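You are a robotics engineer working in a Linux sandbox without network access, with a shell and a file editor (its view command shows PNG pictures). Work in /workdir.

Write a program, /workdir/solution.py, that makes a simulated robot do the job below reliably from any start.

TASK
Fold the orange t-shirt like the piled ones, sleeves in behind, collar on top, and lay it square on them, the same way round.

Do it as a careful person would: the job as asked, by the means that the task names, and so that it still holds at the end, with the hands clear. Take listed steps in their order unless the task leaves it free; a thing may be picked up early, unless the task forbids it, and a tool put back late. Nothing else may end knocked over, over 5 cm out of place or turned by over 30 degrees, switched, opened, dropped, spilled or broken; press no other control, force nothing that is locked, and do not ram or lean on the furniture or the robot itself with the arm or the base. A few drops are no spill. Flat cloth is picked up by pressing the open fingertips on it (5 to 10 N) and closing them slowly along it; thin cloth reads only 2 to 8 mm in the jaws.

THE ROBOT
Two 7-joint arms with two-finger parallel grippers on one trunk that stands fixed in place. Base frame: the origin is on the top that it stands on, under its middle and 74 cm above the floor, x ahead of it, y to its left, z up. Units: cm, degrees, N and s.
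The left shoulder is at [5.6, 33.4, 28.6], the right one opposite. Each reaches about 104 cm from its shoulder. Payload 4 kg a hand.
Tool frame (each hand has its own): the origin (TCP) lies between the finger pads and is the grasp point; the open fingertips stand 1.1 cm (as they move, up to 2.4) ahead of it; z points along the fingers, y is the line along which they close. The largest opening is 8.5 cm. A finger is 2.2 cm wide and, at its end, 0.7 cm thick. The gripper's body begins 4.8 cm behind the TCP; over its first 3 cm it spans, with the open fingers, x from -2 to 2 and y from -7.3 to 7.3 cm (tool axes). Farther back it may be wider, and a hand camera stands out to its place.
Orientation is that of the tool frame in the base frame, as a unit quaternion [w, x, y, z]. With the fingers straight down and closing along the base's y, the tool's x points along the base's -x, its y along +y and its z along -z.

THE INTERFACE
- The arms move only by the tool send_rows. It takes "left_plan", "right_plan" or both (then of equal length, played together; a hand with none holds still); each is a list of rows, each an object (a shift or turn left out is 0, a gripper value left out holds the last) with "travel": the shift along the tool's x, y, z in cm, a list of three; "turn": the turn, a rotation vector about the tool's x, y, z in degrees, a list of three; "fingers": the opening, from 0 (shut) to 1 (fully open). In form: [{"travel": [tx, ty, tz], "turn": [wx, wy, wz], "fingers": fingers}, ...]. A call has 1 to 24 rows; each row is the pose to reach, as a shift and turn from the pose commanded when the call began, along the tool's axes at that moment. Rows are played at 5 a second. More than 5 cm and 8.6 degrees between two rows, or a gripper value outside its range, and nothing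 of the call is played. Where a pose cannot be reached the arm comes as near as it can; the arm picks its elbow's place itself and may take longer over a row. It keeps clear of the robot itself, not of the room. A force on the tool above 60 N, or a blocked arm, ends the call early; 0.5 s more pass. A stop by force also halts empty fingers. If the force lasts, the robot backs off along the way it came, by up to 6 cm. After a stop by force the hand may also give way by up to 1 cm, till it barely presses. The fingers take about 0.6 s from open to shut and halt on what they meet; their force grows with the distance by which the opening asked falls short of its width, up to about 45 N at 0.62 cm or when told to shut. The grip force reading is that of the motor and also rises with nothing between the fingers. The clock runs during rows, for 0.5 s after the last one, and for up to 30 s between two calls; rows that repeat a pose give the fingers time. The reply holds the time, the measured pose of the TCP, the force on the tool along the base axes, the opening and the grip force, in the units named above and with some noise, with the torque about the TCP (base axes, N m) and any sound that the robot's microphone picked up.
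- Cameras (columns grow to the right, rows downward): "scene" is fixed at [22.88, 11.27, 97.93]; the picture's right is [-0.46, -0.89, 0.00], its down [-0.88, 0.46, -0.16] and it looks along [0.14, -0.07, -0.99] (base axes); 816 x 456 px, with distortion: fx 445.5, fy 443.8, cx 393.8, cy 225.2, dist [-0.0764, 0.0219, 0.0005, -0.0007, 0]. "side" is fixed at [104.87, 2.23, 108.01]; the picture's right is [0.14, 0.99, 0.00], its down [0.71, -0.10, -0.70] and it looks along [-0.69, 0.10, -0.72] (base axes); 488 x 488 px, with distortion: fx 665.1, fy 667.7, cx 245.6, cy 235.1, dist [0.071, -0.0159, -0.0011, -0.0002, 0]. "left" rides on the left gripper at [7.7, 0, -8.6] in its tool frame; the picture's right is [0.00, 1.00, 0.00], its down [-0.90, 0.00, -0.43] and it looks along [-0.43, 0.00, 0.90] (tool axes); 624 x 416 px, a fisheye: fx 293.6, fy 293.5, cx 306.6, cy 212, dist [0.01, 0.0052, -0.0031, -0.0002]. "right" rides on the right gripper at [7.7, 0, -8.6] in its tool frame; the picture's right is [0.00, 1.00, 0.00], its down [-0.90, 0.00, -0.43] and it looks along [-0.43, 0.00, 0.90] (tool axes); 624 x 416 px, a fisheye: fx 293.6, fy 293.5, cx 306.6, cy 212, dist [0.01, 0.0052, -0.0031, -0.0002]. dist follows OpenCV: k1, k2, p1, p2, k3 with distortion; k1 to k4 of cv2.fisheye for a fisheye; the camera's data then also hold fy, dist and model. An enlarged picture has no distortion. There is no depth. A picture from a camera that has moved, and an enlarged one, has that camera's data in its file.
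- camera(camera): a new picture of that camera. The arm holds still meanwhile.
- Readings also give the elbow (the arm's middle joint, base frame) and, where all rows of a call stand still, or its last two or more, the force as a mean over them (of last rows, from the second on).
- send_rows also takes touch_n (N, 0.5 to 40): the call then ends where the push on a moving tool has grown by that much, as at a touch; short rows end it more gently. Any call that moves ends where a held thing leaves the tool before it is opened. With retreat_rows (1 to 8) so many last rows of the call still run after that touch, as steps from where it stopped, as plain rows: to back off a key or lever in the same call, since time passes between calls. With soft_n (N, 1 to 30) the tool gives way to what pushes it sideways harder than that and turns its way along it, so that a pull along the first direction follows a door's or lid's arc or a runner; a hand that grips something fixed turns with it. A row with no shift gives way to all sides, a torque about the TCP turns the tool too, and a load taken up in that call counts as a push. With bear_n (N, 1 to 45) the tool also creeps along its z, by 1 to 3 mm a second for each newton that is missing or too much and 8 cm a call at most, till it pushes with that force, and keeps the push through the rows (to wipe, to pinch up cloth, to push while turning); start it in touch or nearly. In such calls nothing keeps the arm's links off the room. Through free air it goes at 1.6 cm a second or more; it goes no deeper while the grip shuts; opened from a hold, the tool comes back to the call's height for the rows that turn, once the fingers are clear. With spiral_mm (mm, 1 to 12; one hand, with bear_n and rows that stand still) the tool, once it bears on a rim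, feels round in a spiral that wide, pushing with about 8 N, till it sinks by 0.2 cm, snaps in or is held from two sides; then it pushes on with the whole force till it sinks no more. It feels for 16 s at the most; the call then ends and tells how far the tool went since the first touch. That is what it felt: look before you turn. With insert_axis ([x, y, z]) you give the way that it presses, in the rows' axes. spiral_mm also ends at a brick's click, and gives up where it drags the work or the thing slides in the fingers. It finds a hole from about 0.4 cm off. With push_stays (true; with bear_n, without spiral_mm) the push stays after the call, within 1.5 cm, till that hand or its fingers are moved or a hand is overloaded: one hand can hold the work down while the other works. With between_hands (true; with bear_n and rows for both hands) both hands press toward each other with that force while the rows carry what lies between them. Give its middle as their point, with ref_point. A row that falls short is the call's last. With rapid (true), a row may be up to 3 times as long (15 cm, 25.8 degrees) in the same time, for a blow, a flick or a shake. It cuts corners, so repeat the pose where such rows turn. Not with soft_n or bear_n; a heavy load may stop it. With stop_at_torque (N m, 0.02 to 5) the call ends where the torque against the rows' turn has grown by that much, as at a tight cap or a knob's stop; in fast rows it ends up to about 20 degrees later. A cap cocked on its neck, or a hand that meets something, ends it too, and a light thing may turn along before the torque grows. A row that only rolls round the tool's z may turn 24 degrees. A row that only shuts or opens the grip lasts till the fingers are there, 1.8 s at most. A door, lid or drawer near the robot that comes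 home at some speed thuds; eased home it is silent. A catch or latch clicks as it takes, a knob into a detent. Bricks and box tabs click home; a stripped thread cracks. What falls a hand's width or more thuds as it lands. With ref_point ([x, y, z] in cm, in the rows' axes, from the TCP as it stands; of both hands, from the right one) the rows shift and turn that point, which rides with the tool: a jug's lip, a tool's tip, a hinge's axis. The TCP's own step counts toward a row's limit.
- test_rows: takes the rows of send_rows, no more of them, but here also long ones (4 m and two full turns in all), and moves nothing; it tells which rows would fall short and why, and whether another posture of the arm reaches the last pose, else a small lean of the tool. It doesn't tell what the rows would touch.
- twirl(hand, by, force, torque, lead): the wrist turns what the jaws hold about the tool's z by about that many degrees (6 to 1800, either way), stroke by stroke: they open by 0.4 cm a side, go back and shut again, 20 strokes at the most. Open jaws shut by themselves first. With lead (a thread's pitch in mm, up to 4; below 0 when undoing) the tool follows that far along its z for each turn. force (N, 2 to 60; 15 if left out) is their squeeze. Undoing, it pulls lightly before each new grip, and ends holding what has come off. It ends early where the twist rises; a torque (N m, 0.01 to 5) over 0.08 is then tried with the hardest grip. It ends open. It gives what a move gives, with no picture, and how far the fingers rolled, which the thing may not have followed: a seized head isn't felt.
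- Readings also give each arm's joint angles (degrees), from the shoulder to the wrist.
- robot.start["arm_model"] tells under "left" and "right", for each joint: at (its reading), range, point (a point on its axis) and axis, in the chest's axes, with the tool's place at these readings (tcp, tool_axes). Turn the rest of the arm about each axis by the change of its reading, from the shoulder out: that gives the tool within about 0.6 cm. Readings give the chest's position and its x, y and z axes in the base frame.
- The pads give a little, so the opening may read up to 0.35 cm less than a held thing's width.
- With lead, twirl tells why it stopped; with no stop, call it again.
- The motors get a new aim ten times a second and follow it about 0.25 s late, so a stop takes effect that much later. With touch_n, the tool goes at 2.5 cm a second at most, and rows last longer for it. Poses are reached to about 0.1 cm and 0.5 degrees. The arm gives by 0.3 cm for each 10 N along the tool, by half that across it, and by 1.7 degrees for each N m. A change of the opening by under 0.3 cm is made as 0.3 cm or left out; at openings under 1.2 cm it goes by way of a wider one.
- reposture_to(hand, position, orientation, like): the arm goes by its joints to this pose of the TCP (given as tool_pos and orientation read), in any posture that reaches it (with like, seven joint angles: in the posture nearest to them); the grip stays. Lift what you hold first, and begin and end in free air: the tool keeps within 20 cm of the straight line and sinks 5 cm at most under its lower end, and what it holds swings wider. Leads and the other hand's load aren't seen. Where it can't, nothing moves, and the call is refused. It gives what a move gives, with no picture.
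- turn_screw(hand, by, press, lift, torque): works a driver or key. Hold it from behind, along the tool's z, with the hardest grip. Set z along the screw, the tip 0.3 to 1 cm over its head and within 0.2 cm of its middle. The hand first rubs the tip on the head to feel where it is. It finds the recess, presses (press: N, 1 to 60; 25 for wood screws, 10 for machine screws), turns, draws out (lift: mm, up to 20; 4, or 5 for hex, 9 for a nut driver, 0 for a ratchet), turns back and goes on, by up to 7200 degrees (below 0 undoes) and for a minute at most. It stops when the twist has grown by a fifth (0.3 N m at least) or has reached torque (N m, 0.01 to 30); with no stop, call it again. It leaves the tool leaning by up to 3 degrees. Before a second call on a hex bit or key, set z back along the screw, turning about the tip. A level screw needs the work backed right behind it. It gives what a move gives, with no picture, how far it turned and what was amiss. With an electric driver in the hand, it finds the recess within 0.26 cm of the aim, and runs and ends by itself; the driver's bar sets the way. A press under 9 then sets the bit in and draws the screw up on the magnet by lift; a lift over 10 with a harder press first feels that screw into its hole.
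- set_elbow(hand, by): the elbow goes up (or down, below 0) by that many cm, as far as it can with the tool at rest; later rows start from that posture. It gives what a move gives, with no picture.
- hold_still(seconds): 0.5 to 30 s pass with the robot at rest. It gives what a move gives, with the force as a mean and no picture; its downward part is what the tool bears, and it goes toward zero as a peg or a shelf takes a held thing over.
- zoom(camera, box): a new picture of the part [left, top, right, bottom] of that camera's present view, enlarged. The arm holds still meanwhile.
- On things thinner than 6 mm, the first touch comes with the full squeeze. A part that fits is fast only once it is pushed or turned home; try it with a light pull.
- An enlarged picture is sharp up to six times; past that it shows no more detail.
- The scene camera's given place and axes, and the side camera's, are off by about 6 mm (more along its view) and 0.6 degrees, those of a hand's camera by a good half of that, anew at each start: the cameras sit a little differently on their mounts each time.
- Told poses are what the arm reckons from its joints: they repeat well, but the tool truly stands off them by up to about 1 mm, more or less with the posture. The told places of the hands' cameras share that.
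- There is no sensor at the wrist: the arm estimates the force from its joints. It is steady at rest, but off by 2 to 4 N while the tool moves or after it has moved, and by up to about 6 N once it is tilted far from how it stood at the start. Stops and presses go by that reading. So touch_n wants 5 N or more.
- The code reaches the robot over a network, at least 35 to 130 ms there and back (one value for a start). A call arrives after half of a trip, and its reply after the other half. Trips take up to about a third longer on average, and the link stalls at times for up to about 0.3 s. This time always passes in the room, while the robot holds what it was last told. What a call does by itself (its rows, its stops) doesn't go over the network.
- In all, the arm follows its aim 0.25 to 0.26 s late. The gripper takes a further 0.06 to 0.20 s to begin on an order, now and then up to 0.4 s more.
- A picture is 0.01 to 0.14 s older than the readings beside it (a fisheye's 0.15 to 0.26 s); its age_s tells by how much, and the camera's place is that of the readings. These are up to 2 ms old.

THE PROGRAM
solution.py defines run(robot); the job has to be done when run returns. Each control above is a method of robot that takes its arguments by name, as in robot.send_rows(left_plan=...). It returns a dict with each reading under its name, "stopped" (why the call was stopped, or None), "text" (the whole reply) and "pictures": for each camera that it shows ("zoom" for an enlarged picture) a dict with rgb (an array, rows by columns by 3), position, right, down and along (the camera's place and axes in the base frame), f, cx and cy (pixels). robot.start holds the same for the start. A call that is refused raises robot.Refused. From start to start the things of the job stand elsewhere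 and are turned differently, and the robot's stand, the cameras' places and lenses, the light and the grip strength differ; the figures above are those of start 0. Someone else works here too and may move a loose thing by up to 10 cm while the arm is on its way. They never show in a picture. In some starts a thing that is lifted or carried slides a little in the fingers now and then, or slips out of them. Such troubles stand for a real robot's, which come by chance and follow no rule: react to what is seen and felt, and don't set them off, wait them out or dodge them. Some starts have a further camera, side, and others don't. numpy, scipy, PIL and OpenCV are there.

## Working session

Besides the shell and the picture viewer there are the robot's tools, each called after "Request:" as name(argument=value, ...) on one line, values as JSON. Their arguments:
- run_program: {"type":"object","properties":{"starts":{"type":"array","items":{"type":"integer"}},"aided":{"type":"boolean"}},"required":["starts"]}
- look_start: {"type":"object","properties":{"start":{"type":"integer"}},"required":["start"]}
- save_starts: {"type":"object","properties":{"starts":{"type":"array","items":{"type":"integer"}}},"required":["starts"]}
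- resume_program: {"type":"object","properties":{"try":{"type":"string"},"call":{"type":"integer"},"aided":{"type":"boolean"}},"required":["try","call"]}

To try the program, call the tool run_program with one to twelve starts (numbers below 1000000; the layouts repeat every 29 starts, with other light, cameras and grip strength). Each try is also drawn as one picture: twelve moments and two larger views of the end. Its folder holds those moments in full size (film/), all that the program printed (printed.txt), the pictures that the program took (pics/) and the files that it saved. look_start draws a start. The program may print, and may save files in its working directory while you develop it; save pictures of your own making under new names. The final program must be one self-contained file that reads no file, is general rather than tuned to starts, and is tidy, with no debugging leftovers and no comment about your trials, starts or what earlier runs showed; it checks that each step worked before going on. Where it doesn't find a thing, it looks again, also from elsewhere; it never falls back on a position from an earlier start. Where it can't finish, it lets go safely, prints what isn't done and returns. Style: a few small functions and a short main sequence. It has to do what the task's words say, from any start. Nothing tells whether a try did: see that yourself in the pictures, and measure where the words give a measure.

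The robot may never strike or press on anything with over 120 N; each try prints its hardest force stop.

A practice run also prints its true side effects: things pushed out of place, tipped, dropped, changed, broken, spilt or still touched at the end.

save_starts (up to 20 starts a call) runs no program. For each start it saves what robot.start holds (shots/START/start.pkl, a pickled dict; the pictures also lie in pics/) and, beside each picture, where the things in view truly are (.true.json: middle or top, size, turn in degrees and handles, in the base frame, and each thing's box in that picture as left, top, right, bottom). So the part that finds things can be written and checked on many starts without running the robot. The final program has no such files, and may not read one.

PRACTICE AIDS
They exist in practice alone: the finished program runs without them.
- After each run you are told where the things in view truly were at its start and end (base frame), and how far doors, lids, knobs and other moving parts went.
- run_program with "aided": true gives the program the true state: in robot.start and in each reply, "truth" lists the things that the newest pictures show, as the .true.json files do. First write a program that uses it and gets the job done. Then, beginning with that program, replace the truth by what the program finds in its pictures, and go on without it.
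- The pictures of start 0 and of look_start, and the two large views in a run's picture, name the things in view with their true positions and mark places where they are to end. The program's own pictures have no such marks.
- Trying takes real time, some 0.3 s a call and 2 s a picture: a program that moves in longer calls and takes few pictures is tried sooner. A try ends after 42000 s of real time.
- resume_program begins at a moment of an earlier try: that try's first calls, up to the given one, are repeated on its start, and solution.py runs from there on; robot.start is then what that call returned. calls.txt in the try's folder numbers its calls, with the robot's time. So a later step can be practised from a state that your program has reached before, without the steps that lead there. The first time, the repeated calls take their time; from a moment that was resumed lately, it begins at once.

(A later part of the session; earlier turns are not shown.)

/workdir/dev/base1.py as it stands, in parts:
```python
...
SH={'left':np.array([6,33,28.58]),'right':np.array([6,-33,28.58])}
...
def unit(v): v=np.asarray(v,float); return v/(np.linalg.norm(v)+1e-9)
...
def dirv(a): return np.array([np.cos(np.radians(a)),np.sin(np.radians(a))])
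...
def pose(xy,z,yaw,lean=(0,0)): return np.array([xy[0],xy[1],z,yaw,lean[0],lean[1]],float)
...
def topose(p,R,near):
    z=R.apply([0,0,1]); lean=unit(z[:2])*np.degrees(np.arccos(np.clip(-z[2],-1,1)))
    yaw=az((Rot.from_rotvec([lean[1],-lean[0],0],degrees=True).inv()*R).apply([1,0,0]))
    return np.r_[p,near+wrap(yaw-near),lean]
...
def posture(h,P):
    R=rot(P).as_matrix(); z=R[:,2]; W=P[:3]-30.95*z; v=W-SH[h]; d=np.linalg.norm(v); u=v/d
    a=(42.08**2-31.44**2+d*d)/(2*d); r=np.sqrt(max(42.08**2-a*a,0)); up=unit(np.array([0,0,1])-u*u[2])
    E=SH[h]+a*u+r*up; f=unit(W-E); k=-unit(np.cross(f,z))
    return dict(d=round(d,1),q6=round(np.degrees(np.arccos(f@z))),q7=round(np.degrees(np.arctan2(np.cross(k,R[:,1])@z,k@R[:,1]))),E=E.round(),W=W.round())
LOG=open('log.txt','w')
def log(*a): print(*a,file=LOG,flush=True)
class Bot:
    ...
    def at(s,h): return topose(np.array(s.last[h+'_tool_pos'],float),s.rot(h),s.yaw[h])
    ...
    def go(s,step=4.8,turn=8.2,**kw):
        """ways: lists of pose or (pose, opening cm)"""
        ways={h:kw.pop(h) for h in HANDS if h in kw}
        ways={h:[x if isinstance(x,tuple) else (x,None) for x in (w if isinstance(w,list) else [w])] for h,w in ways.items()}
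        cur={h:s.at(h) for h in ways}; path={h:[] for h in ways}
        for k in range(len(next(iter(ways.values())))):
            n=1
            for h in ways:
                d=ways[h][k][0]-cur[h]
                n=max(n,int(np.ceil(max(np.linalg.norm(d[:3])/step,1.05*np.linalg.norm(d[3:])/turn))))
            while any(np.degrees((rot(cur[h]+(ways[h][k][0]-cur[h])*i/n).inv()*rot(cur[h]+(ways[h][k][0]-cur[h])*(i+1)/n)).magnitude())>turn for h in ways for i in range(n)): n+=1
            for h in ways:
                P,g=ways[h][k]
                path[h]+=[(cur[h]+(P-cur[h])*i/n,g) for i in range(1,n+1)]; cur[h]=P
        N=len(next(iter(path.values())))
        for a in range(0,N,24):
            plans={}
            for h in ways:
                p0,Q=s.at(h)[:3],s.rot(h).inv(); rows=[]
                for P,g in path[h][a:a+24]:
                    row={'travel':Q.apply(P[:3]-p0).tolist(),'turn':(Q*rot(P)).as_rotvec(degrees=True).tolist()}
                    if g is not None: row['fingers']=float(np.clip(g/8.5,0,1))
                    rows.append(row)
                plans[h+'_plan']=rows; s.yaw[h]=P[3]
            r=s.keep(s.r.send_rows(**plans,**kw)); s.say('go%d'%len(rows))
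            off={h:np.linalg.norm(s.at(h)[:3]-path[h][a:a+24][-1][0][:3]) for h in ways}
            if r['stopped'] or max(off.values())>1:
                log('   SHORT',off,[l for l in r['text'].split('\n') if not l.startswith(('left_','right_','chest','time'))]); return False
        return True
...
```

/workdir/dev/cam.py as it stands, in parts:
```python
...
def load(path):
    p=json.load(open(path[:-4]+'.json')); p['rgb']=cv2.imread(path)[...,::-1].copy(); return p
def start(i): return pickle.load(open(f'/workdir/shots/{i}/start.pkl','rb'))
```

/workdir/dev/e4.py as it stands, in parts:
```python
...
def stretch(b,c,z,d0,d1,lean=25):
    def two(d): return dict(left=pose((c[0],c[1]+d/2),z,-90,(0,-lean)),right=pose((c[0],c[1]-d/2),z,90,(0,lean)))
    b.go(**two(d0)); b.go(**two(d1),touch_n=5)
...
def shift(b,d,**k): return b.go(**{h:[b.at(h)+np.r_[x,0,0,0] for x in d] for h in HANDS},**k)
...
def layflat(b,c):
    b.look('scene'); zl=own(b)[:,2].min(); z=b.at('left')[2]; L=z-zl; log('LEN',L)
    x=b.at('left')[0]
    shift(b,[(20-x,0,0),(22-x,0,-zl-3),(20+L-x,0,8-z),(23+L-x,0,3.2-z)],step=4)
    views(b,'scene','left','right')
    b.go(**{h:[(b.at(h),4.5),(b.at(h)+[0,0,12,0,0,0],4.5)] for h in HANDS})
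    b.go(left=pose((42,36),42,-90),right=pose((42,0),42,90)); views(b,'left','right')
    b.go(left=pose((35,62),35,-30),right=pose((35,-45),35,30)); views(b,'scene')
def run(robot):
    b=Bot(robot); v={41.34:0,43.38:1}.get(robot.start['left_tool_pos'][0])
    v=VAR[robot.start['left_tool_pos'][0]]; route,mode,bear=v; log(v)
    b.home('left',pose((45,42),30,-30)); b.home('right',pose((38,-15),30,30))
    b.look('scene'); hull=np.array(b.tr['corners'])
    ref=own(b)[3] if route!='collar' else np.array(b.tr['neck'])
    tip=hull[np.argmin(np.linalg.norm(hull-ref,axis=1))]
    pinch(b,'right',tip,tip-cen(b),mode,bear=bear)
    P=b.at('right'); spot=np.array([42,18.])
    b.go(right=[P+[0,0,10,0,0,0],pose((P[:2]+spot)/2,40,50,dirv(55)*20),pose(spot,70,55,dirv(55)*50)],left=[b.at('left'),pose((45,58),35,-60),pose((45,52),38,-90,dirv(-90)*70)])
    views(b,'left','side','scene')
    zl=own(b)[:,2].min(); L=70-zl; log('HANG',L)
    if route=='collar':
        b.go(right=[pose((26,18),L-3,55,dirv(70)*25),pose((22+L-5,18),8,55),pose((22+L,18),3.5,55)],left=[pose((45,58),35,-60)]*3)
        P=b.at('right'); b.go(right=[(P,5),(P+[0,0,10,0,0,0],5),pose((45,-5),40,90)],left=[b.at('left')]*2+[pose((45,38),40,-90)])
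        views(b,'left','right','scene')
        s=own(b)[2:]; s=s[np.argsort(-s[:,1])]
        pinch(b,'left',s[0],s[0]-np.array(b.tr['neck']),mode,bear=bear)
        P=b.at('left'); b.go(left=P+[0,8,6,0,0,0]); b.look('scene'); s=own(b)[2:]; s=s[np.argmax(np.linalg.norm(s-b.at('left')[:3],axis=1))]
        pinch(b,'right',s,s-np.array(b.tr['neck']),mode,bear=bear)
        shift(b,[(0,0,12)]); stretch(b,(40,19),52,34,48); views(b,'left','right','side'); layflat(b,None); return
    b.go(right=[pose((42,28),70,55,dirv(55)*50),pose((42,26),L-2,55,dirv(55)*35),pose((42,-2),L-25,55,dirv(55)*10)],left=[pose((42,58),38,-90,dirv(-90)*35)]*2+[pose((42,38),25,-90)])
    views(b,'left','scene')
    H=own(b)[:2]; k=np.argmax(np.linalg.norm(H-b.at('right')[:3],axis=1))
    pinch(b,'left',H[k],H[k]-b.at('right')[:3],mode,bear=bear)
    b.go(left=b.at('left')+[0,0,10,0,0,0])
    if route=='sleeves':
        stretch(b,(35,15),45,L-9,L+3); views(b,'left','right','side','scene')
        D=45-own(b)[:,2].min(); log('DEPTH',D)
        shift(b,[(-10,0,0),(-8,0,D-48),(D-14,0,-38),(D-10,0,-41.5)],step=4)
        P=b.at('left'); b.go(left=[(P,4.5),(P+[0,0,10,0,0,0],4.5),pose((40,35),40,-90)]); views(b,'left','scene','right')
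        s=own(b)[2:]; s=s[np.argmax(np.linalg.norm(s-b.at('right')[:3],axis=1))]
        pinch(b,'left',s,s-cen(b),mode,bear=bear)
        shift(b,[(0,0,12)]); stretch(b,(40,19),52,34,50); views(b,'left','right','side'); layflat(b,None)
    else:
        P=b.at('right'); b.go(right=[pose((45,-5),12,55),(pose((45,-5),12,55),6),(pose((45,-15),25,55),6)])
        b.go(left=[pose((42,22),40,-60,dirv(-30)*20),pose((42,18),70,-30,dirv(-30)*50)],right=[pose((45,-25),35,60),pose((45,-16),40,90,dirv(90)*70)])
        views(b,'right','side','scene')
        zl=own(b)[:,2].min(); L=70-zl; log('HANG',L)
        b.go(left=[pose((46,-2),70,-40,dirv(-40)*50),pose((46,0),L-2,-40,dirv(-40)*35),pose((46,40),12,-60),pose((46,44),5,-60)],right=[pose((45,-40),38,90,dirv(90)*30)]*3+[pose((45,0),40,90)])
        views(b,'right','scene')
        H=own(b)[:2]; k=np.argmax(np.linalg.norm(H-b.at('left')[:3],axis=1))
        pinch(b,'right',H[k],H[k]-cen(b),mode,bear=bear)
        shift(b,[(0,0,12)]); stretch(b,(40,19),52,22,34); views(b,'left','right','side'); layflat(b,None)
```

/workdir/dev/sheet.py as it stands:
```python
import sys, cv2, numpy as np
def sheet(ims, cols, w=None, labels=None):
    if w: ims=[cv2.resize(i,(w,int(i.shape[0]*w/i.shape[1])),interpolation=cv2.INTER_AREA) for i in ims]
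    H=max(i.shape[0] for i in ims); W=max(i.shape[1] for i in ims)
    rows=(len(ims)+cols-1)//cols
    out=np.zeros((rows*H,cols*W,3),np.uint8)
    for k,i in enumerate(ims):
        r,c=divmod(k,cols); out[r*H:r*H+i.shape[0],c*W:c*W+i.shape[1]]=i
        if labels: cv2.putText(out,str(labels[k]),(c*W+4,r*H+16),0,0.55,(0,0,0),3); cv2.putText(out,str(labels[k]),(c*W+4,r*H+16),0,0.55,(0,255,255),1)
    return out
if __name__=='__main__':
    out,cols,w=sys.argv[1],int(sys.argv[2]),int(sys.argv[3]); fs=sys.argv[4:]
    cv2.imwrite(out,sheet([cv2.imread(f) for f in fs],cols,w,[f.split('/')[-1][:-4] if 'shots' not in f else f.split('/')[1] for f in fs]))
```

```bash
cd /workdir; cat >> dev/e4.py <<'E'
VAR={41.34:('sleeves','tan',True),43.38:('sleeves','rad',True),44.59:('sleeves','tan',False),40.13:('hem','tan',True),37.32:('hem','rad',False),38.92:('collar','tan',True)}
E
cat dev/base1.py dev/e4.py > solution.py
cat > dev/mock0.py <<'E'
import sys,os,pickle,json,numpy as np
from scipy.spatial.transform import Rotation as Rot
os.chdir('/workdir/tmp'); sys.path.insert(0,'/workdir'); import solution as S
class Mock:
    def __init__(s,i):
        s.start=pickle.load(open(f'/workdir/shots/{i}/start.pkl','rb')); s.st=dict(s.start); s.tr=json.load(open(f'/workdir/shots/{i}/pics/000_scene.true.json'))['things']; s.st['truth']=s.tr; s.start['truth']=s.tr
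    def R(s,h): q=s.st[h+'_orientation']; return Rot.from_quat([q[1],q[2],q[3],q[0]])
    def put(s,h,p,R): q=R.as_quat(); s.st[h+'_tool_pos']=list(p); s.st[h+'_orientation']=[q[3],*q[:3]]
    def reposture_to(s,hand,position,orientation,like=None): s.st[hand+'_tool_pos']=position; s.st[hand+'_orientation']=orientation; return dict(s.st)
    def send_rows(s,left_plan=None,right_plan=None,**k):
        for h,pl in (('left',left_plan),('right',right_plan)):
            if not pl: continue
            p0,R0=np.array(s.st[h+'_tool_pos']),s.R(h); pp,Rp=p0,R0; m=3 if k.get('rapid') else 1; bad=None
            for r in pl:
                p=p0+R0.apply(r['travel']); R=R0*Rot.from_rotvec(r['turn'],degrees=True)
                assert np.linalg.norm(p-pp)<=5*m and np.degrees((Rp.inv()*R).magnitude())<=8.6*m; pp,Rp=p,R
                po=S.posture(h,S.topose(p,R,0))
                if not(25<po['d']<71 and 8<po['q6']<112 and abs(po['q7'])<160): bad=(p.round(),po)
            if bad: print('BAD',h,bad)
            s.put(h,p,R)
        s.st['time_s']+=0.2*len(pl or left_plan)+0.7
        return dict(s.st)
    def camera(s,camera):
        t=s.tr[0]
        zs=[s.st[h+'_tool_pos'][2] for h in S.HANDS]
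        z=0 if max(zs)<44 else max(zs)-(55 if max(zs)>60 else 40 if max(zs)>50 else 30)
        t['own_corners']=[[42,28,z],[30,20,z],[40,30,z],t['own_corners'][3]]
        return dict(s.st)
    def zoom(s,camera,box): return dict(s.st)
for i in sys.argv[1:]:
    m=Mock(i); S.run(m); print(i,m.st['time_s'])
E
python3 dev/mock0.py 9 38 96 154
```

```text
BAD left (array([45., 52., 38.]), {'d': np.float64(65.1), 'q6': 128, 'q7': 129, 'E': array([26., 57., 56.]), 'W': array([45., 81., 49.])})
BAD right (array([42., 18., 70.]), {'d': np.float64(72.5), 'q6': 87, 'q7': 0, 'E': array([ 16., -19.,  67.]), 'W': array([28., -1., 90.])})
BAD left (array([42., 58., 38.]), {'d': np.float64(65.8), 'q6': 117, 'q7': 134, 'E': array([22., 52., 63.]), 'W': array([42., 76., 63.])})
BAD right (array([42., 12., 56.]), {'d': np.float64(72.7), 'q6': 108, 'q7': -4, 'E': array([ 20., -16.,  64.]), 'W': array([35.,  2., 85.])})
BAD left (array([35., 51., 45.]), {'d': np.float64(61.7), 'q6': 115, 'q7': 132, 'E': array([14., 42., 69.]), 'W': array([35., 65., 73.])})
BAD left (array([70., 51.,  3.]), {'d': np.float64(71.3), 'q6': 88, 'q7': 119, 'E': array([43., 51., 39.]), 'W': array([70., 65., 32.])})
BAD left (array([70., 51., 13.]), {'d': np.float64(72.4), 'q6': 100, 'q7': 115, 'E': array([42., 51., 42.]), 'W': array([70., 65., 42.])})
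BAD left (array([40., 36., 52.]), {'d': np.float64(63.7), 'q6': 118, 'q7': 105, 'E': array([13., 36., 70.]), 'W': array([40., 49., 80.])})
BAD left (array([40., 44., 52.]), {'d': np.float64(66.2), 'q6': 123, 'q7': 114, 'E': array([16., 40., 69.]), 'W': array([40., 57., 80.])})
BAD left (array([73., 44.,  6.]), {'d': np.float64(71.8), 'q6': 89, 'q7': 112, 'E': array([44., 47., 39.]), 'W': array([73., 57., 34.])})
BAD left (array([75., 44.,  3.]), {'d': np.float64(73.0), 'q6': 93, 'q7': 110, 'E': array([45., 47., 34.]), 'W': array([75., 57., 31.])})
BAD left (array([75., 44., 15.]), {'d': np.float64(74.4), 'q6': 108, 'q7': 103, 'E': array([45., 47., 37.]), 'W': array([75., 57., 43.])})
BAD right (array([75., -6., 15.]), {'d': np.float64(71.8), 'q6': 83, 'q7': -81, 'E': array([ 44., -25.,  45.]), 'W': array([ 75., -19.,  43.])})
BAD left (array([71., 43., 18.]), {'d': np.float64(71.2), 'q6': 95, 'q7': 108, 'E': array([41., 45., 48.]), 'W': array([71., 55., 47.])})
9 58.4
BAD left (array([45., 52., 38.]), {'d': np.float64(65.1), 'q6': 128, 'q7': 129, 'E': array([26., 57., 56.]), 'W': array([45., 81., 49.])})
BAD right (array([42., 18., 70.]), {'d': np.float64(72.5), 'q6': 87, 'q7': 0, 'E': array([ 16., -19.,  67.]), 'W': array([28., -1., 90.])})
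BAD left (array([42., 58., 38.]), {'d': np.float64(65.8), 'q6': 117, 'q7': 134, 'E': array([22., 52., 63.]), 'W': array([42., 76., 63.])})
BAD right (array([42., 12., 56.]), {'d': np.float64(72.7), 'q6': 108, 'q7': -4, 'E': array([ 20., -16.,  64.]), 'W': array([35.,  2., 85.])})
BAD left (array([35., 51., 45.]), {'d': np.float64(61.7), 'q6': 115, 'q7': 132, 'E': array([14., 42., 69.]), 'W': array([35., 65., 73.])})
BAD left (array([70., 51.,  3.]), {'d': np.float64(71.3), 'q6': 88, 'q7': 119, 'E': array([43., 51., 39.]), 'W': array([70., 65., 32.])})
BAD left (array([70., 51., 13.]), {'d': np.float64(72.4), 'q6': 100, 'q7': 115, 'E': array([42., 51., 42.]), 'W': array([70., 65., 42.])})
BAD left (array([40., 36., 52.]), {'d': np.float64(63.7), 'q6': 118, 'q7': 105, 'E': array([13., 36., 70.]), 'W': array([40., 49., 80.])})
BAD left (array([40., 44., 52.]), {'d': np.float64(66.2), 'q6': 123, 'q7': 114, 'E': array([16., 40., 69.]), 'W': array([40., 57., 80.])})
BAD left (array([73., 44.,  6.]), {'d': np.float64(71.8), 'q6': 89, 'q7': 112, 'E': array([44., 47., 39.]), 'W': array([73., 57., 34.])})
BAD left (array([75., 44.,  3.]), {'d': np.float64(73.0), 'q6': 93, 'q7': 110, 'E': array([45., 47., 34.]), 'W': array([75., 57., 31.])})
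BAD left (array([75., 44., 15.]), {'d': np.float64(74.4), 'q6': 108, 'q7': 103, 'E': array([45., 47., 37.]), 'W': array([75., 57., 43.])})
BAD right (array([75., -6., 15.]), {'d': np.float64(71.8), 'q6': 83, 'q7': -81, 'E': array([ 44., -25.,  45.]), 'W': array([ 75., -19.,  43.])})
BAD left (array([71., 43., 18.]), {'d': np.float64(71.2), 'q6': 95, 'q7': 108, 'E': array([41., 45., 48.]), 'W': array([71., 55., 47.])})
38 56.0
BAD left (array([45., 52., 38.]), {'d': np.float64(65.1), 'q6': 128, 'q7': 129, 'E': array([26., 57., 56.]), 'W': array([45., 81., 49.])})
BAD right (array([42., 18., 70.]), {'d': np.float64(72.5), 'q6': 87, 'q7': 0, 'E': array([ 16., -19.,  67.]), 'W': array([28., -1., 90.])})
BAD left (array([42., 58., 38.]), {'d': np.float64(65.8), 'q6': 117, 'q7': 134, 'E': array([22., 52., 63.]), 'W': array([42., 76., 63.])})
BAD right (array([42., 12., 56.]), {'d': np.float64(72.7), 'q6': 108, 'q7': -4, 'E': array([ 20., -16.,  64.]), 'W': array([35.,  2., 85.])})
BAD left (array([46., -0., 68.]), {'d': np.float64(73.1), 'q6': 110, 'q7': 0, 'E': array([19., 23., 67.]), 'W': array([32., 11., 93.])})
BAD left (array([40., 30., 52.]), {'d': np.float64(62.5), 'q6': 113, 'q7': 97, 'E': array([11., 35., 70.]), 'W': array([40., 43., 80.])})
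BAD left (array([40., 36., 52.]), {'d': np.float64(63.7), 'q6': 118, 'q7': 105, 'E': array([13., 36., 70.]), 'W': array([40., 49., 80.])})
BAD left (array([25., 36., 46.]), {'d': np.float64(52.2), 'q6': 113, 'q7': 125, 'E': array([ 1., 29., 70.]), 'W': array([25., 49., 75.])})
BAD right (array([73.,  2.,  6.]), {'d': np.float64(71.1), 'q6': 71, 'q7': -79, 'E': array([ 44., -21.,  41.]), 'W': array([ 73., -11.,  34.])})
BAD right (array([75.,  2.,  3.]), {'d': np.float64(72.4), 'q6': 74, 'q7': -78, 'E': array([ 45., -20.,  37.]), 'W': array([ 75., -11.,  31.])})
BAD left (array([75., 36., 15.]), {'d': np.float64(72.3), 'q6': 95, 'q7': 102, 'E': array([44., 42., 44.]), 'W': array([75., 49., 43.])})
BAD right (array([75.,  2., 15.]), {'d': np.float64(73.8), 'q6': 93, 'q7': -69, 'E': array([ 45., -20.,  37.]), 'W': array([ 75., -11.,  43.])})
BAD right (array([71.,  2., 18.]), {'d': np.float64(71.6), 'q6': 82, 'q7': -72, 'E': array([ 42., -20.,  47.]), 'W': array([ 71., -10.,  47.])})
96 58.199999999999996
BAD left (array([45., 52., 38.]), {'d': np.float64(65.1), 'q6': 128, 'q7': 129, 'E': array([26., 57., 56.]), 'W': array([45., 81., 49.])})
BAD right (array([42., 18., 70.]), {'d': np.float64(72.5), 'q6': 87, 'q7': 0, 'E': array([ 16., -19.,  67.]), 'W': array([28., -1., 90.])})
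BAD left (array([45., 55., 36.]), {'d': np.float64(64.9), 'q6': 112, 'q7': 116, 'E': array([23., 50., 63.]), 'W': array([45., 73., 62.])})
BAD right (array([73., 18., 21.]), {'d': np.float64(85.2), 'q6': 101, 'q7': -18, 'E': array([43., -6., 41.]), 'W': array([72., 15., 52.])})
BAD right (array([92., 18.,  3.]), {'d': np.float64(100.1), 'q6': 93, 'q7': -24, 'E': array([52., -6., 32.]), 'W': array([92., 18., 34.])})
BAD right (array([59.,  2., 32.]), {'d': np.float64(72.5), 'q6': 107, 'q7': -46, 'E': array([ 34., -14.,  54.]), 'W': array([59.,  2., 63.])})
BAD left (array([40., 36., 52.]), {'d': np.float64(63.7), 'q6': 118, 'q7': 105, 'E': array([13., 36., 70.]), 'W': array([40., 49., 80.])})
BAD left (array([40., 43., 52.]), {'d': np.float64(65.9), 'q6': 123, 'q7': 113, 'E': array([16., 40., 69.]), 'W': array([40., 56., 80.])})
BAD left (array([73., 43.,  6.]), {'d': np.float64(71.4), 'q6': 87, 'q7': 112, 'E': array([44., 46., 40.]), 'W': array([73., 56., 34.])})
BAD left (array([75., 43.,  3.]), {'d': np.float64(72.7), 'q6': 91, 'q7': 110, 'E': array([45., 46., 35.]), 'W': array([75., 56., 31.])})
BAD left (array([75., 43., 15.]), {'d': np.float64(74.1), 'q6': 108, 'q7': 102, 'E': array([45., 46., 37.]), 'W': array([75., 56., 43.])})
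BAD right (array([75., -5., 15.]), {'d': np.float64(72.0), 'q6': 83, 'q7': -80, 'E': array([ 44., -25.,  44.]), 'W': array([ 75., -18.,  43.])})
154 53.199999999999996
```

```bash
cd /workdir; python3 - <<'E'
s=open('dev/base1.py').read()
s=s.replace("LOG=open","""def fit(h,P):
    o=unit(P[:2]-SH[h][:2])
    for t in sorted(range(-60,91,3),key=abs):
        Q=P+np.r_[0,0,0,0,o*t]; po=posture(h,Q)
        if 27<po['d']<69 and 15<po['q6']<104: return Q
    return P
LOG=open""")
s=s.replace("        cur={h:s.at(h) for h in ways}","        ways={h:[(fit(h,P),g) for P,g in w] for h,w in ways.items()}\n        cur={h:s.at(h) for h in ways}")
open('dev/base1.py','w').write(s)
s=open('dev/e4.py').read()
s=s.replace("pose((45,58),35,-60),pose((45,52),38,-90,dirv(-90)*70)","pose((40,50),35,-30),pose((38,45),48,0,dirv(-90)*20)")
s=s.replace("[pose((42,58),38,-90,dirv(-90)*35)]*2","[pose((38,52),40,-20,dirv(-90)*10)]*2").replace("[pose((45,58),35,-60)]*3","[pose((45,50),35,-60)]*3")
s=s.replace("pose((45,-16),40,90,dirv(90)*70)","pose((40,-10),48,20,dirv(90)*20)").replace("[pose((45,-40),38,90,dirv(90)*30)]*3","[pose((40,-32),38,40)]*3")
s=s.replace("left=pose((c[0],c[1]+d/2),z,-90,(0,-lean)),right=pose((c[0],c[1]-d/2),z,90,(0,lean))","left=pose((c[0],c[1]+d/2),z,-60,(10,-lean)),right=pose((c[0],c[1]-d/2),z,80,(10,lean))").replace("lean=25","lean=15")
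s=s.replace("shift(b,[(20-x,0,0),(22-x,0,-zl-3),(20+L-x,0,8-z),(23+L-x,0,3.2-z)],step=4)","e=min(20+L,62); shift(b,[(22-x,0,0),(24-x,0,-zl-3),(e-x,0,8-z),(e+3-x,0,3.2-z)],step=4)")
s=s.replace("pose((22+L-5,18),8,55),pose((22+L,18),3.5,55)","pose((57,18),8,55),pose((62,18),3.5,55)").replace("pose((26,18),L-3,55","pose((22,18),L-3,55")
open('dev/e4.py','w').write(s)
E
cat dev/base1.py dev/e4.py > solution.py; python3 dev/mock0.py 9 38 96 154
```

```text
BAD left (array([22., 44., 52.]), {'d': np.float64(55.9), 'q6': 116, 'q7': 118, 'E': array([ 2., 24., 70.]), 'W': array([14., 51., 81.])})
9 55.69999999999999
BAD left (array([22., 44., 52.]), {'d': np.float64(55.9), 'q6': 116, 'q7': 118, 'E': array([ 2., 24., 70.]), 'W': array([14., 51., 81.])})
38 53.5
BAD left (array([22., 36., 52.]), {'d': np.float64(54.4), 'q6': 116, 'q7': 101, 'E': array([-3., 22., 68.]), 'W': array([15., 44., 81.])})
96 54.9
BAD left (array([22., 43., 52.]), {'d': np.float64(55.6), 'q6': 116, 'q7': 117, 'E': array([ 2., 23., 69.]), 'W': array([14., 50., 81.])})
154 48.900000000000006
```

```bash
cd /workdir; sed -i 's/shift(b,\[(22-x,0,0),(24-x,0,-zl-3)/shift(b,[(24-x,0,2-zl),(26-x,0,-zl-4)/; s/stretch(b,(40,19),52/stretch(b,(40,17),50/g' dev/e4.py; cat dev/base1.py dev/e4.py > solution.py; python3 dev/mock0.py 9 38 96 154
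```

```text
BAD left (array([24., 42., 52.]), {'d': np.float64(56.2), 'q6': 115, 'q7': 108, 'E': array([ 1., 25., 70.]), 'W': array([17., 50., 81.])})
9 55.69999999999999
BAD left (array([24., 42., 52.]), {'d': np.float64(56.2), 'q6': 115, 'q7': 108, 'E': array([ 1., 25., 70.]), 'W': array([17., 50., 81.])})
38 53.5
BAD left (array([24., 34., 52.]), {'d': np.float64(55.0), 'q6': 113, 'q7': 87, 'E': array([-5., 25., 69.]), 'W': array([19., 42., 81.])})
96 55.099999999999994
BAD left (array([24., 41., 52.]), {'d': np.float64(55.9), 'q6': 115, 'q7': 106, 'E': array([ 0., 25., 69.]), 'W': array([17., 49., 81.])})
154 48.900000000000006
```

Request:
run_program(starts=[9,38,67,96,125,154], aided=true)

```text
start 9: the program ran to its end; ended at 94 s after 48 calls; force stops 0; side effects: none; picture: runs/008_start9/film.png
truly, at the start (base frame, cm): orange t-shirt middle [20.5, 15.7, 2.6], its own corners (two of the hem, then the upper outer ends) [[21.9, 14.4, 0.1], [21.1, 21.0, 0.1], [20.5, 25.2, 0.5], [23.6, 6.4, 0.1]], the middle of its top edge [25.1, 26.3, 0.1], 24% lying open; folded blue t-shirt middle [25.1, -9.6, 3.1], turned -68.0 degrees; white laundry tub middle [57.0, 67.0, 5.0], turned -87.0 degrees; folded green t-shirt middle [25.3, -10.4, 1.0], turned -70.0 degrees
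truly, at the end (base frame, cm): orange t-shirt middle [47.2, 16.3, 0.8], its own corners (two of the hem, then the upper outer ends) [[31.5, 0.0, 1.9], [28.1, 30.0, 0.2], [50.0, 40.8, 0.5], [52.4, -1.8, 0.1]], the middle of its top edge [44.7, 16.3, 0.6], 63% lying open; white laundry tub middle [57.0, 67.0, 5.0], turned -87.0 degrees

start 38: the program ran to its end; ended at 94 s after 48 calls; force stops 0; side effects: none; picture: runs/008_start38/film.png
truly, at the start (base frame, cm): orange t-shirt middle [20.5, 15.7, 2.6], its own corners (two of the hem, then the upper outer ends) [[21.9, 14.4, 0.1], [21.1, 21.0, 0.1], [20.5, 25.2, 0.5], [23.6, 6.4, 0.1]], the middle of its top edge [25.1, 26.3, 0.1], 24% lying open; folded blue t-shirt middle [25.1, -9.6, 3.1], turned -68.0 degrees; white laundry tub middle [57.0, 67.0, 5.0], turned -87.0 degrees; folded green t-shirt middle [25.3, -10.4, 1.0], turned -70.0 degrees
truly, at the end (base frame, cm): orange t-shirt middle [43.7, 22.6, 1.5], its own corners (two of the hem, then the upper outer ends) [[26.8, 22.1, 0.2], [43.1, 32.1, 1.2], [47.3, 31.9, 0.1], [43.8, 1.2, 0.3]], the middle of its top edge [46.2, 25.1, 3.4], 36% lying open; white laundry tub middle [57.0, 67.0, 5.0], turned -87.0 degrees

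start 67: the program ran to its end; ended at 85 s after 48 calls; force stops 0; side effects: none; picture: runs/008_start67/film.png
truly, at the start (base frame, cm): orange t-shirt middle [20.5, 15.7, 2.6], its own corners (two of the hem, then the upper outer ends) [[21.9, 14.4, 0.1], [21.1, 21.0, 0.1], [20.5, 25.2, 0.5], [23.6, 6.4, 0.1]], the middle of its top edge [25.1, 26.3, 0.1], 24% lying open; white laundry tub middle [57.0, 67.0, 5.0], turned -87.0 degrees; folded blue t-shirt middle [25.1, -9.6, 3.1], turned -68.0 degrees; folded green t-shirt middle [25.3, -10.4, 1.0], turned -70.0 degrees
truly, at the end (base frame, cm): orange t-shirt middle [47.1, 16.8, 0.9], its own corners (two of the hem, then the upper outer ends) [[33.7, 3.1, 2.0], [26.9, 27.6, 0.2], [50.3, 40.5, 0.1], [53.1, -0.6, 0.1]], the middle of its top edge [44.2, 17.2, 0.6], 58% lying open; white laundry tub middle [57.0, 67.0, 5.0], turned -87.0 degrees

start 96: the program ran to its end; ended at 95 s after 46 calls; force stops 0; side effects: none; picture: runs/008_start96/film.png
truly, at the start (base frame, cm): orange t-shirt middle [20.5, 15.7, 2.6], its own corners (two of the hem, then the upper outer ends) [[21.9, 14.4, 0.1], [21.1, 21.0, 0.1], [20.5, 25.2, 0.5], [23.6, 6.4, 0.1]], the middle of its top edge [25.1, 26.3, 0.1], 24% lying open; folded blue t-shirt middle [25.1, -9.6, 3.1], turned -68.0 degrees; folded green t-shirt middle [25.3, -10.4, 1.0], turned -70.0 degrees; white laundry tub middle [57.0, 67.0, 5.0], turned -87.0 degrees
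truly, at the end (base frame, cm): orange t-shirt middle [42.4, 15.8, 1.0], its own corners (two of the hem, then the upper outer ends) [[56.0, 1.9, 1.1], [56.4, 30.0, 3.2], [27.4, 30.6, 1.8], [34.9, 5.2, 4.3]], the middle of its top edge [30.9, 12.8, 0.2], 65% lying open; white laundry tub middle [57.0, 67.0, 5.0], turned -87.0 degrees

start 125: the program ran to its end; ended at 81 s after 46 calls; force stops 0; side effects: none; picture: runs/008_start125/film.png
truly, at the start (base frame, cm): orange t-shirt middle [20.5, 15.7, 2.6], its own corners (two of the hem, then the upper outer ends) [[21.9, 14.4, 0.1], [21.1, 21.0, 0.1], [20.5, 25.2, 0.5], [23.6, 6.4, 0.1]], the middle of its top edge [25.1, 26.3, 0.1], 24% lying open; folded blue t-shirt middle [25.1, -9.6, 3.1], turned -68.0 degrees; folded green t-shirt middle [25.3, -10.4, 1.0], turned -70.0 degrees; white laundry tub middle [57.0, 67.0, 5.0], turned -87.0 degrees
truly, at the end (base frame, cm): orange t-shirt middle [46.9, 14.8, 1.2], its own corners (two of the hem, then the upper outer ends) [[54.9, 5.6, 0.5], [52.2, 17.4, 0.8], [56.6, 22.5, 0.1], [25.9, 6.2, 2.0]], the middle of its top edge [38.5, 27.9, 0.9], 52% lying open; white laundry tub middle [57.0, 67.0, 5.0], turned -87.0 degrees

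start 154: the program ran to its end; ended at 81 s after 40 calls; force stops 0; side effects: none; picture: runs/008_start154/film.png
truly, at the start (base frame, cm): orange t-shirt middle [20.5, 15.7, 2.6], its own corners (two of the hem, then the upper outer ends) [[21.9, 14.4, 0.1], [21.1, 21.0, 0.1], [20.5, 25.2, 0.5], [23.6, 6.4, 0.1]], the middle of its top edge [25.1, 26.3, 0.1], 24% lying open; folded blue t-shirt middle [25.1, -9.6, 3.1], turned -68.0 degrees; white laundry tub middle [57.0, 67.0, 5.0], turned -87.0 degrees; folded green t-shirt middle [25.3, -10.4, 1.0], turned -70.0 degrees
truly, at the end (base frame, cm): orange t-shirt middle [37.8, 12.0, 1.5], its own corners (two of the hem, then the upper outer ends) [[21.4, 8.0, 0.9], [35.6, 32.1, 0.9], [45.9, 24.6, 0.4], [39.0, -2.8, 1.7]], the middle of its top edge [33.6, 10.2, 0.2], 38% lying open; white laundry tub middle [57.0, 67.0, 5.0], turned -87.0 degrees
```

```bash
cd /workdir/runs; ls; grep -v "^       [lr]" 007_start9/log.txt | cut -c1-250
```

```text
003_start9
004_start9
005_start0
005_start1
005_start12
005_start17
005_start2
005_start21
005_start26
005_start3
005_start4
005_start5
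005_start6
005_start7
006_start3
006_start4
008_start125
008_start154
008_start38
008_start67
008_start9
008_start96grep: 007_start9/log.txt: No such file or directory
```

```bash
cd /workdir/runs; grep -v "^       [lr]" 008_start9/log.txt | cut -c1-200 | awk '!/TRUTH/ || $0!=p {print} /TRUTH/ {p=$0}' | sed 's/ hull.*//' | head -90; cd ..; python3 dev/sheet.py tmp/a.png 4 480 $(ls runs/008_start9/pics/*.png | tail -n +5)
```

```text
('sleeves', 'tan', True)
1 home t 10.1 wall 20
2 home t 17.5 wall 38
3 cam scene
   TRUTH own [[21.9, 14.4, 0.1], [21.1, 21.0, 0.1], [20.5, 25.2, 0.5], [23.6, 6.4, 0.1]] neck [25.1, 26.3, 0.1] open 0.24 top 7.3
PINCH right [25.10195271  5.40836029] 114.09201952899033 tan
4 go13 t 20.9 wall 58
5 go1 t 22.6 wall 105
   SHORT {'right': np.float64(0.7512983359230527)} ["right joints allow a turn about the tool's z of: [280.0, -180.0]", "stopped in row 1 (right hand): the force on the tool changed by as much as was 
6 go4 t 25.9 wall 217
7 go19 t 31.1 wall 435
8 cam left
   TRUTH own [[44.0, 14.5, 44.1], [41.2, 26.5, 29.2], [46.8, 23.9, 31.6], [43.9, 20.4, 69.8]] neck [48.0, 17.1, 53.2] open 0.11 top 71.7
9 cam side
   TRUTH own [[44.2, 14.9, 44.0], [41.5, 27.0, 29.2], [47.1, 24.3, 31.7], [43.9, 20.4, 69.8]] neck [48.1, 17.1, 53.2] open 0.12 top 71.7
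10 cam scene
   TRUTH own [[44.4, 15.3, 43.9], [41.6, 27.4, 29.3], [47.2, 24.7, 31.7], [43.9, 20.4, 69.8]] neck [48.2, 17.2, 53.2] open 0.12 top 71.7
HANG 40.7
11 go20 t 36.6 wall 669
12 cam left
   TRUTH own [[44.1, 14.1, 0.3], [38.4, 36.4, 0.2], [49.4, 34.0, 0.8], [43.5, -0.1, 13.5]] neck [46.0, 10.5, 0.2] open 0.35 top 16.8
13 cam scene
PINCH left [38.61204143 34.21024238] -84.46910532256928 tan
14 go5 t 39.1 wall 760
15 go1 t 40.7 wall 816
   SHORT {'left': np.float64(0.7894062903312824)} ["left joints allow a turn about the tool's z of: [160.0, -330.0]", "stopped in row 1 (left hand): the force on the tool changed by as much as was ask
16 go4 t 47.7 wall 1233
17 go3 t 49.6 wall 1327
18 go7 t 52.3 wall 1429
19 go2 t 55.3 wall 1556
STRETCH 43.7200285910245
20 cam left
   TRUTH own [[33.6, 16.5, 26.2], [33.8, 36.9, 42.5], [37.6, 21.8, 12.7], [35.8, -4.6, 43.0]] neck [36.9, -1.3, 24.8] open 0.16 top 46.1
21 cam right
   TRUTH own [[33.6, 16.5, 26.2], [33.8, 36.9, 42.5], [37.5, 21.8, 12.7], [35.8, -4.6, 43.0]] neck [36.9, -1.3, 24.8] open 0.16 top 46.1
22 cam side
   TRUTH own [[33.7, 16.5, 26.2], [33.8, 36.9, 42.5], [37.5, 21.8, 12.7], [35.8, -4.6, 43.0]] neck [37.0, -1.3, 24.8] open 0.16 top 46.1
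23 cam scene
   TRUTH own [[33.6, 16.5, 26.2], [33.8, 36.9, 42.5], [37.6, 21.8, 12.7], [35.8, -4.6, 43.0]] neck [37.0, -1.2, 24.8] open 0.15 top 46.1
DEPTH 32.3
24 go18 t 60.5 wall 1762
25 go11 t 63.9 wall 1886
26 cam left
   TRUTH own [[41.3, 16.8, 1.5], [55.9, 36.6, 2.6], [33.4, 22.0, 0.1], [58.0, -4.4, 1.6]] neck [41.4, -1.5, 0.2] open 0.6 top 4.7
27 cam scene
28 cam right
PINCH left [35.31224528 20.9121958 ] -29.63391478717666 tan
29 go10 t 66.7 wall 1995
30 go1 t 68.3 wall 2045
   SHORT {'left': np.float64(0.7278072265124582)} ["left joints allow a turn about the tool's z of: [240.0, -250.0]", "stopped in row 1 (left hand): the force on the tool changed by as much as was ask
31 go4 t 75.4 wall 2297
32 go3 t 76.6 wall 2338
33 go9 t 79.0 wall 2410
34 go2 t 81.6 wall 2473
   SHORT {'left': np.float64(3.9609089865837626), 'right': np.float64(3.9308268850205037)} ["left joints allow a turn about the tool's z of: [90.0, -250.0]", "right joints allow a turn about the tool'
STRETCH 42.11000593683169
35 cam left
   TRUTH own [[41.2, 0.0, 25.2], [42.5, 29.9, 21.0], [39.5, 41.3, 46.2], [40.9, -1.7, 48.0]] neck [41.2, 16.5, 39.1] open 0.13 top 50.8
36 cam right
   TRUTH own [[41.4, 0.0, 25.2], [42.4, 30.0, 21.0], [39.4, 41.3, 46.2], [40.9, -1.7, 48.0]] neck [41.2, 16.5, 39.0] open 0.13 top 50.8
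37 cam side
   TRUTH own [[41.7, -0.1, 25.2], [42.4, 29.9, 21.0], [39.5, 41.3, 46.2], [40.9, -1.7, 48.0]] neck [41.1, 16.5, 39.0] open 0.13 top 50.8
38 cam scene
   TRUTH own [[41.8, -0.2, 25.2], [42.3, 29.9, 21.0], [39.5, 41.3, 46.2], [40.9, -1.7, 48.0]] neck [41.1, 16.5, 39.0] open 0.14 top 50.8
LEN 28.939999999999998
39 go19 t 86.3 wall 2605
40 cam scene
   TRUTH own [[31.4, 0.0, 1.9], [27.8, 30.0, 0.2], [49.3, 41.3, 0.2], [52.8, -1.7, 1.3]] neck [44.9, 16.6, 0.6] open 0.58 top 4.5
41 cam left
   TRUTH own [[31.4, 0.0, 1.9], [27.8, 30.0, 0.2], [49.3, 41.3, 0.2], [52.8, -1.7, 1.3]] neck [44.9, 16.6, 0.6] open 0.59 top 4.5
42 cam right
   TRUTH own [[31.4, 0.0, 1.9], [27.8, 30.0, 0.2], [49.3, 41.3, 0.2], [52.8, -1.7, 1.3]] neck [44.9, 16.6, 0.6] open 0.59 top 4.5
43 go4 t 89.1 wall 2658
44 go7 t 91.1 wall 2663
45 cam left
   TRUTH own [[31.5, 0.0, 1.9], [28.1, 30.0, 0.2], [50.0, 40.8, 0.5], [52.4, -1.8, 0.1]] neck [44.7, 16.3, 0.6] open 0.63 top 4.6
46 cam right
47 go10 t 94.0 wall 2672
48 cam scene
```

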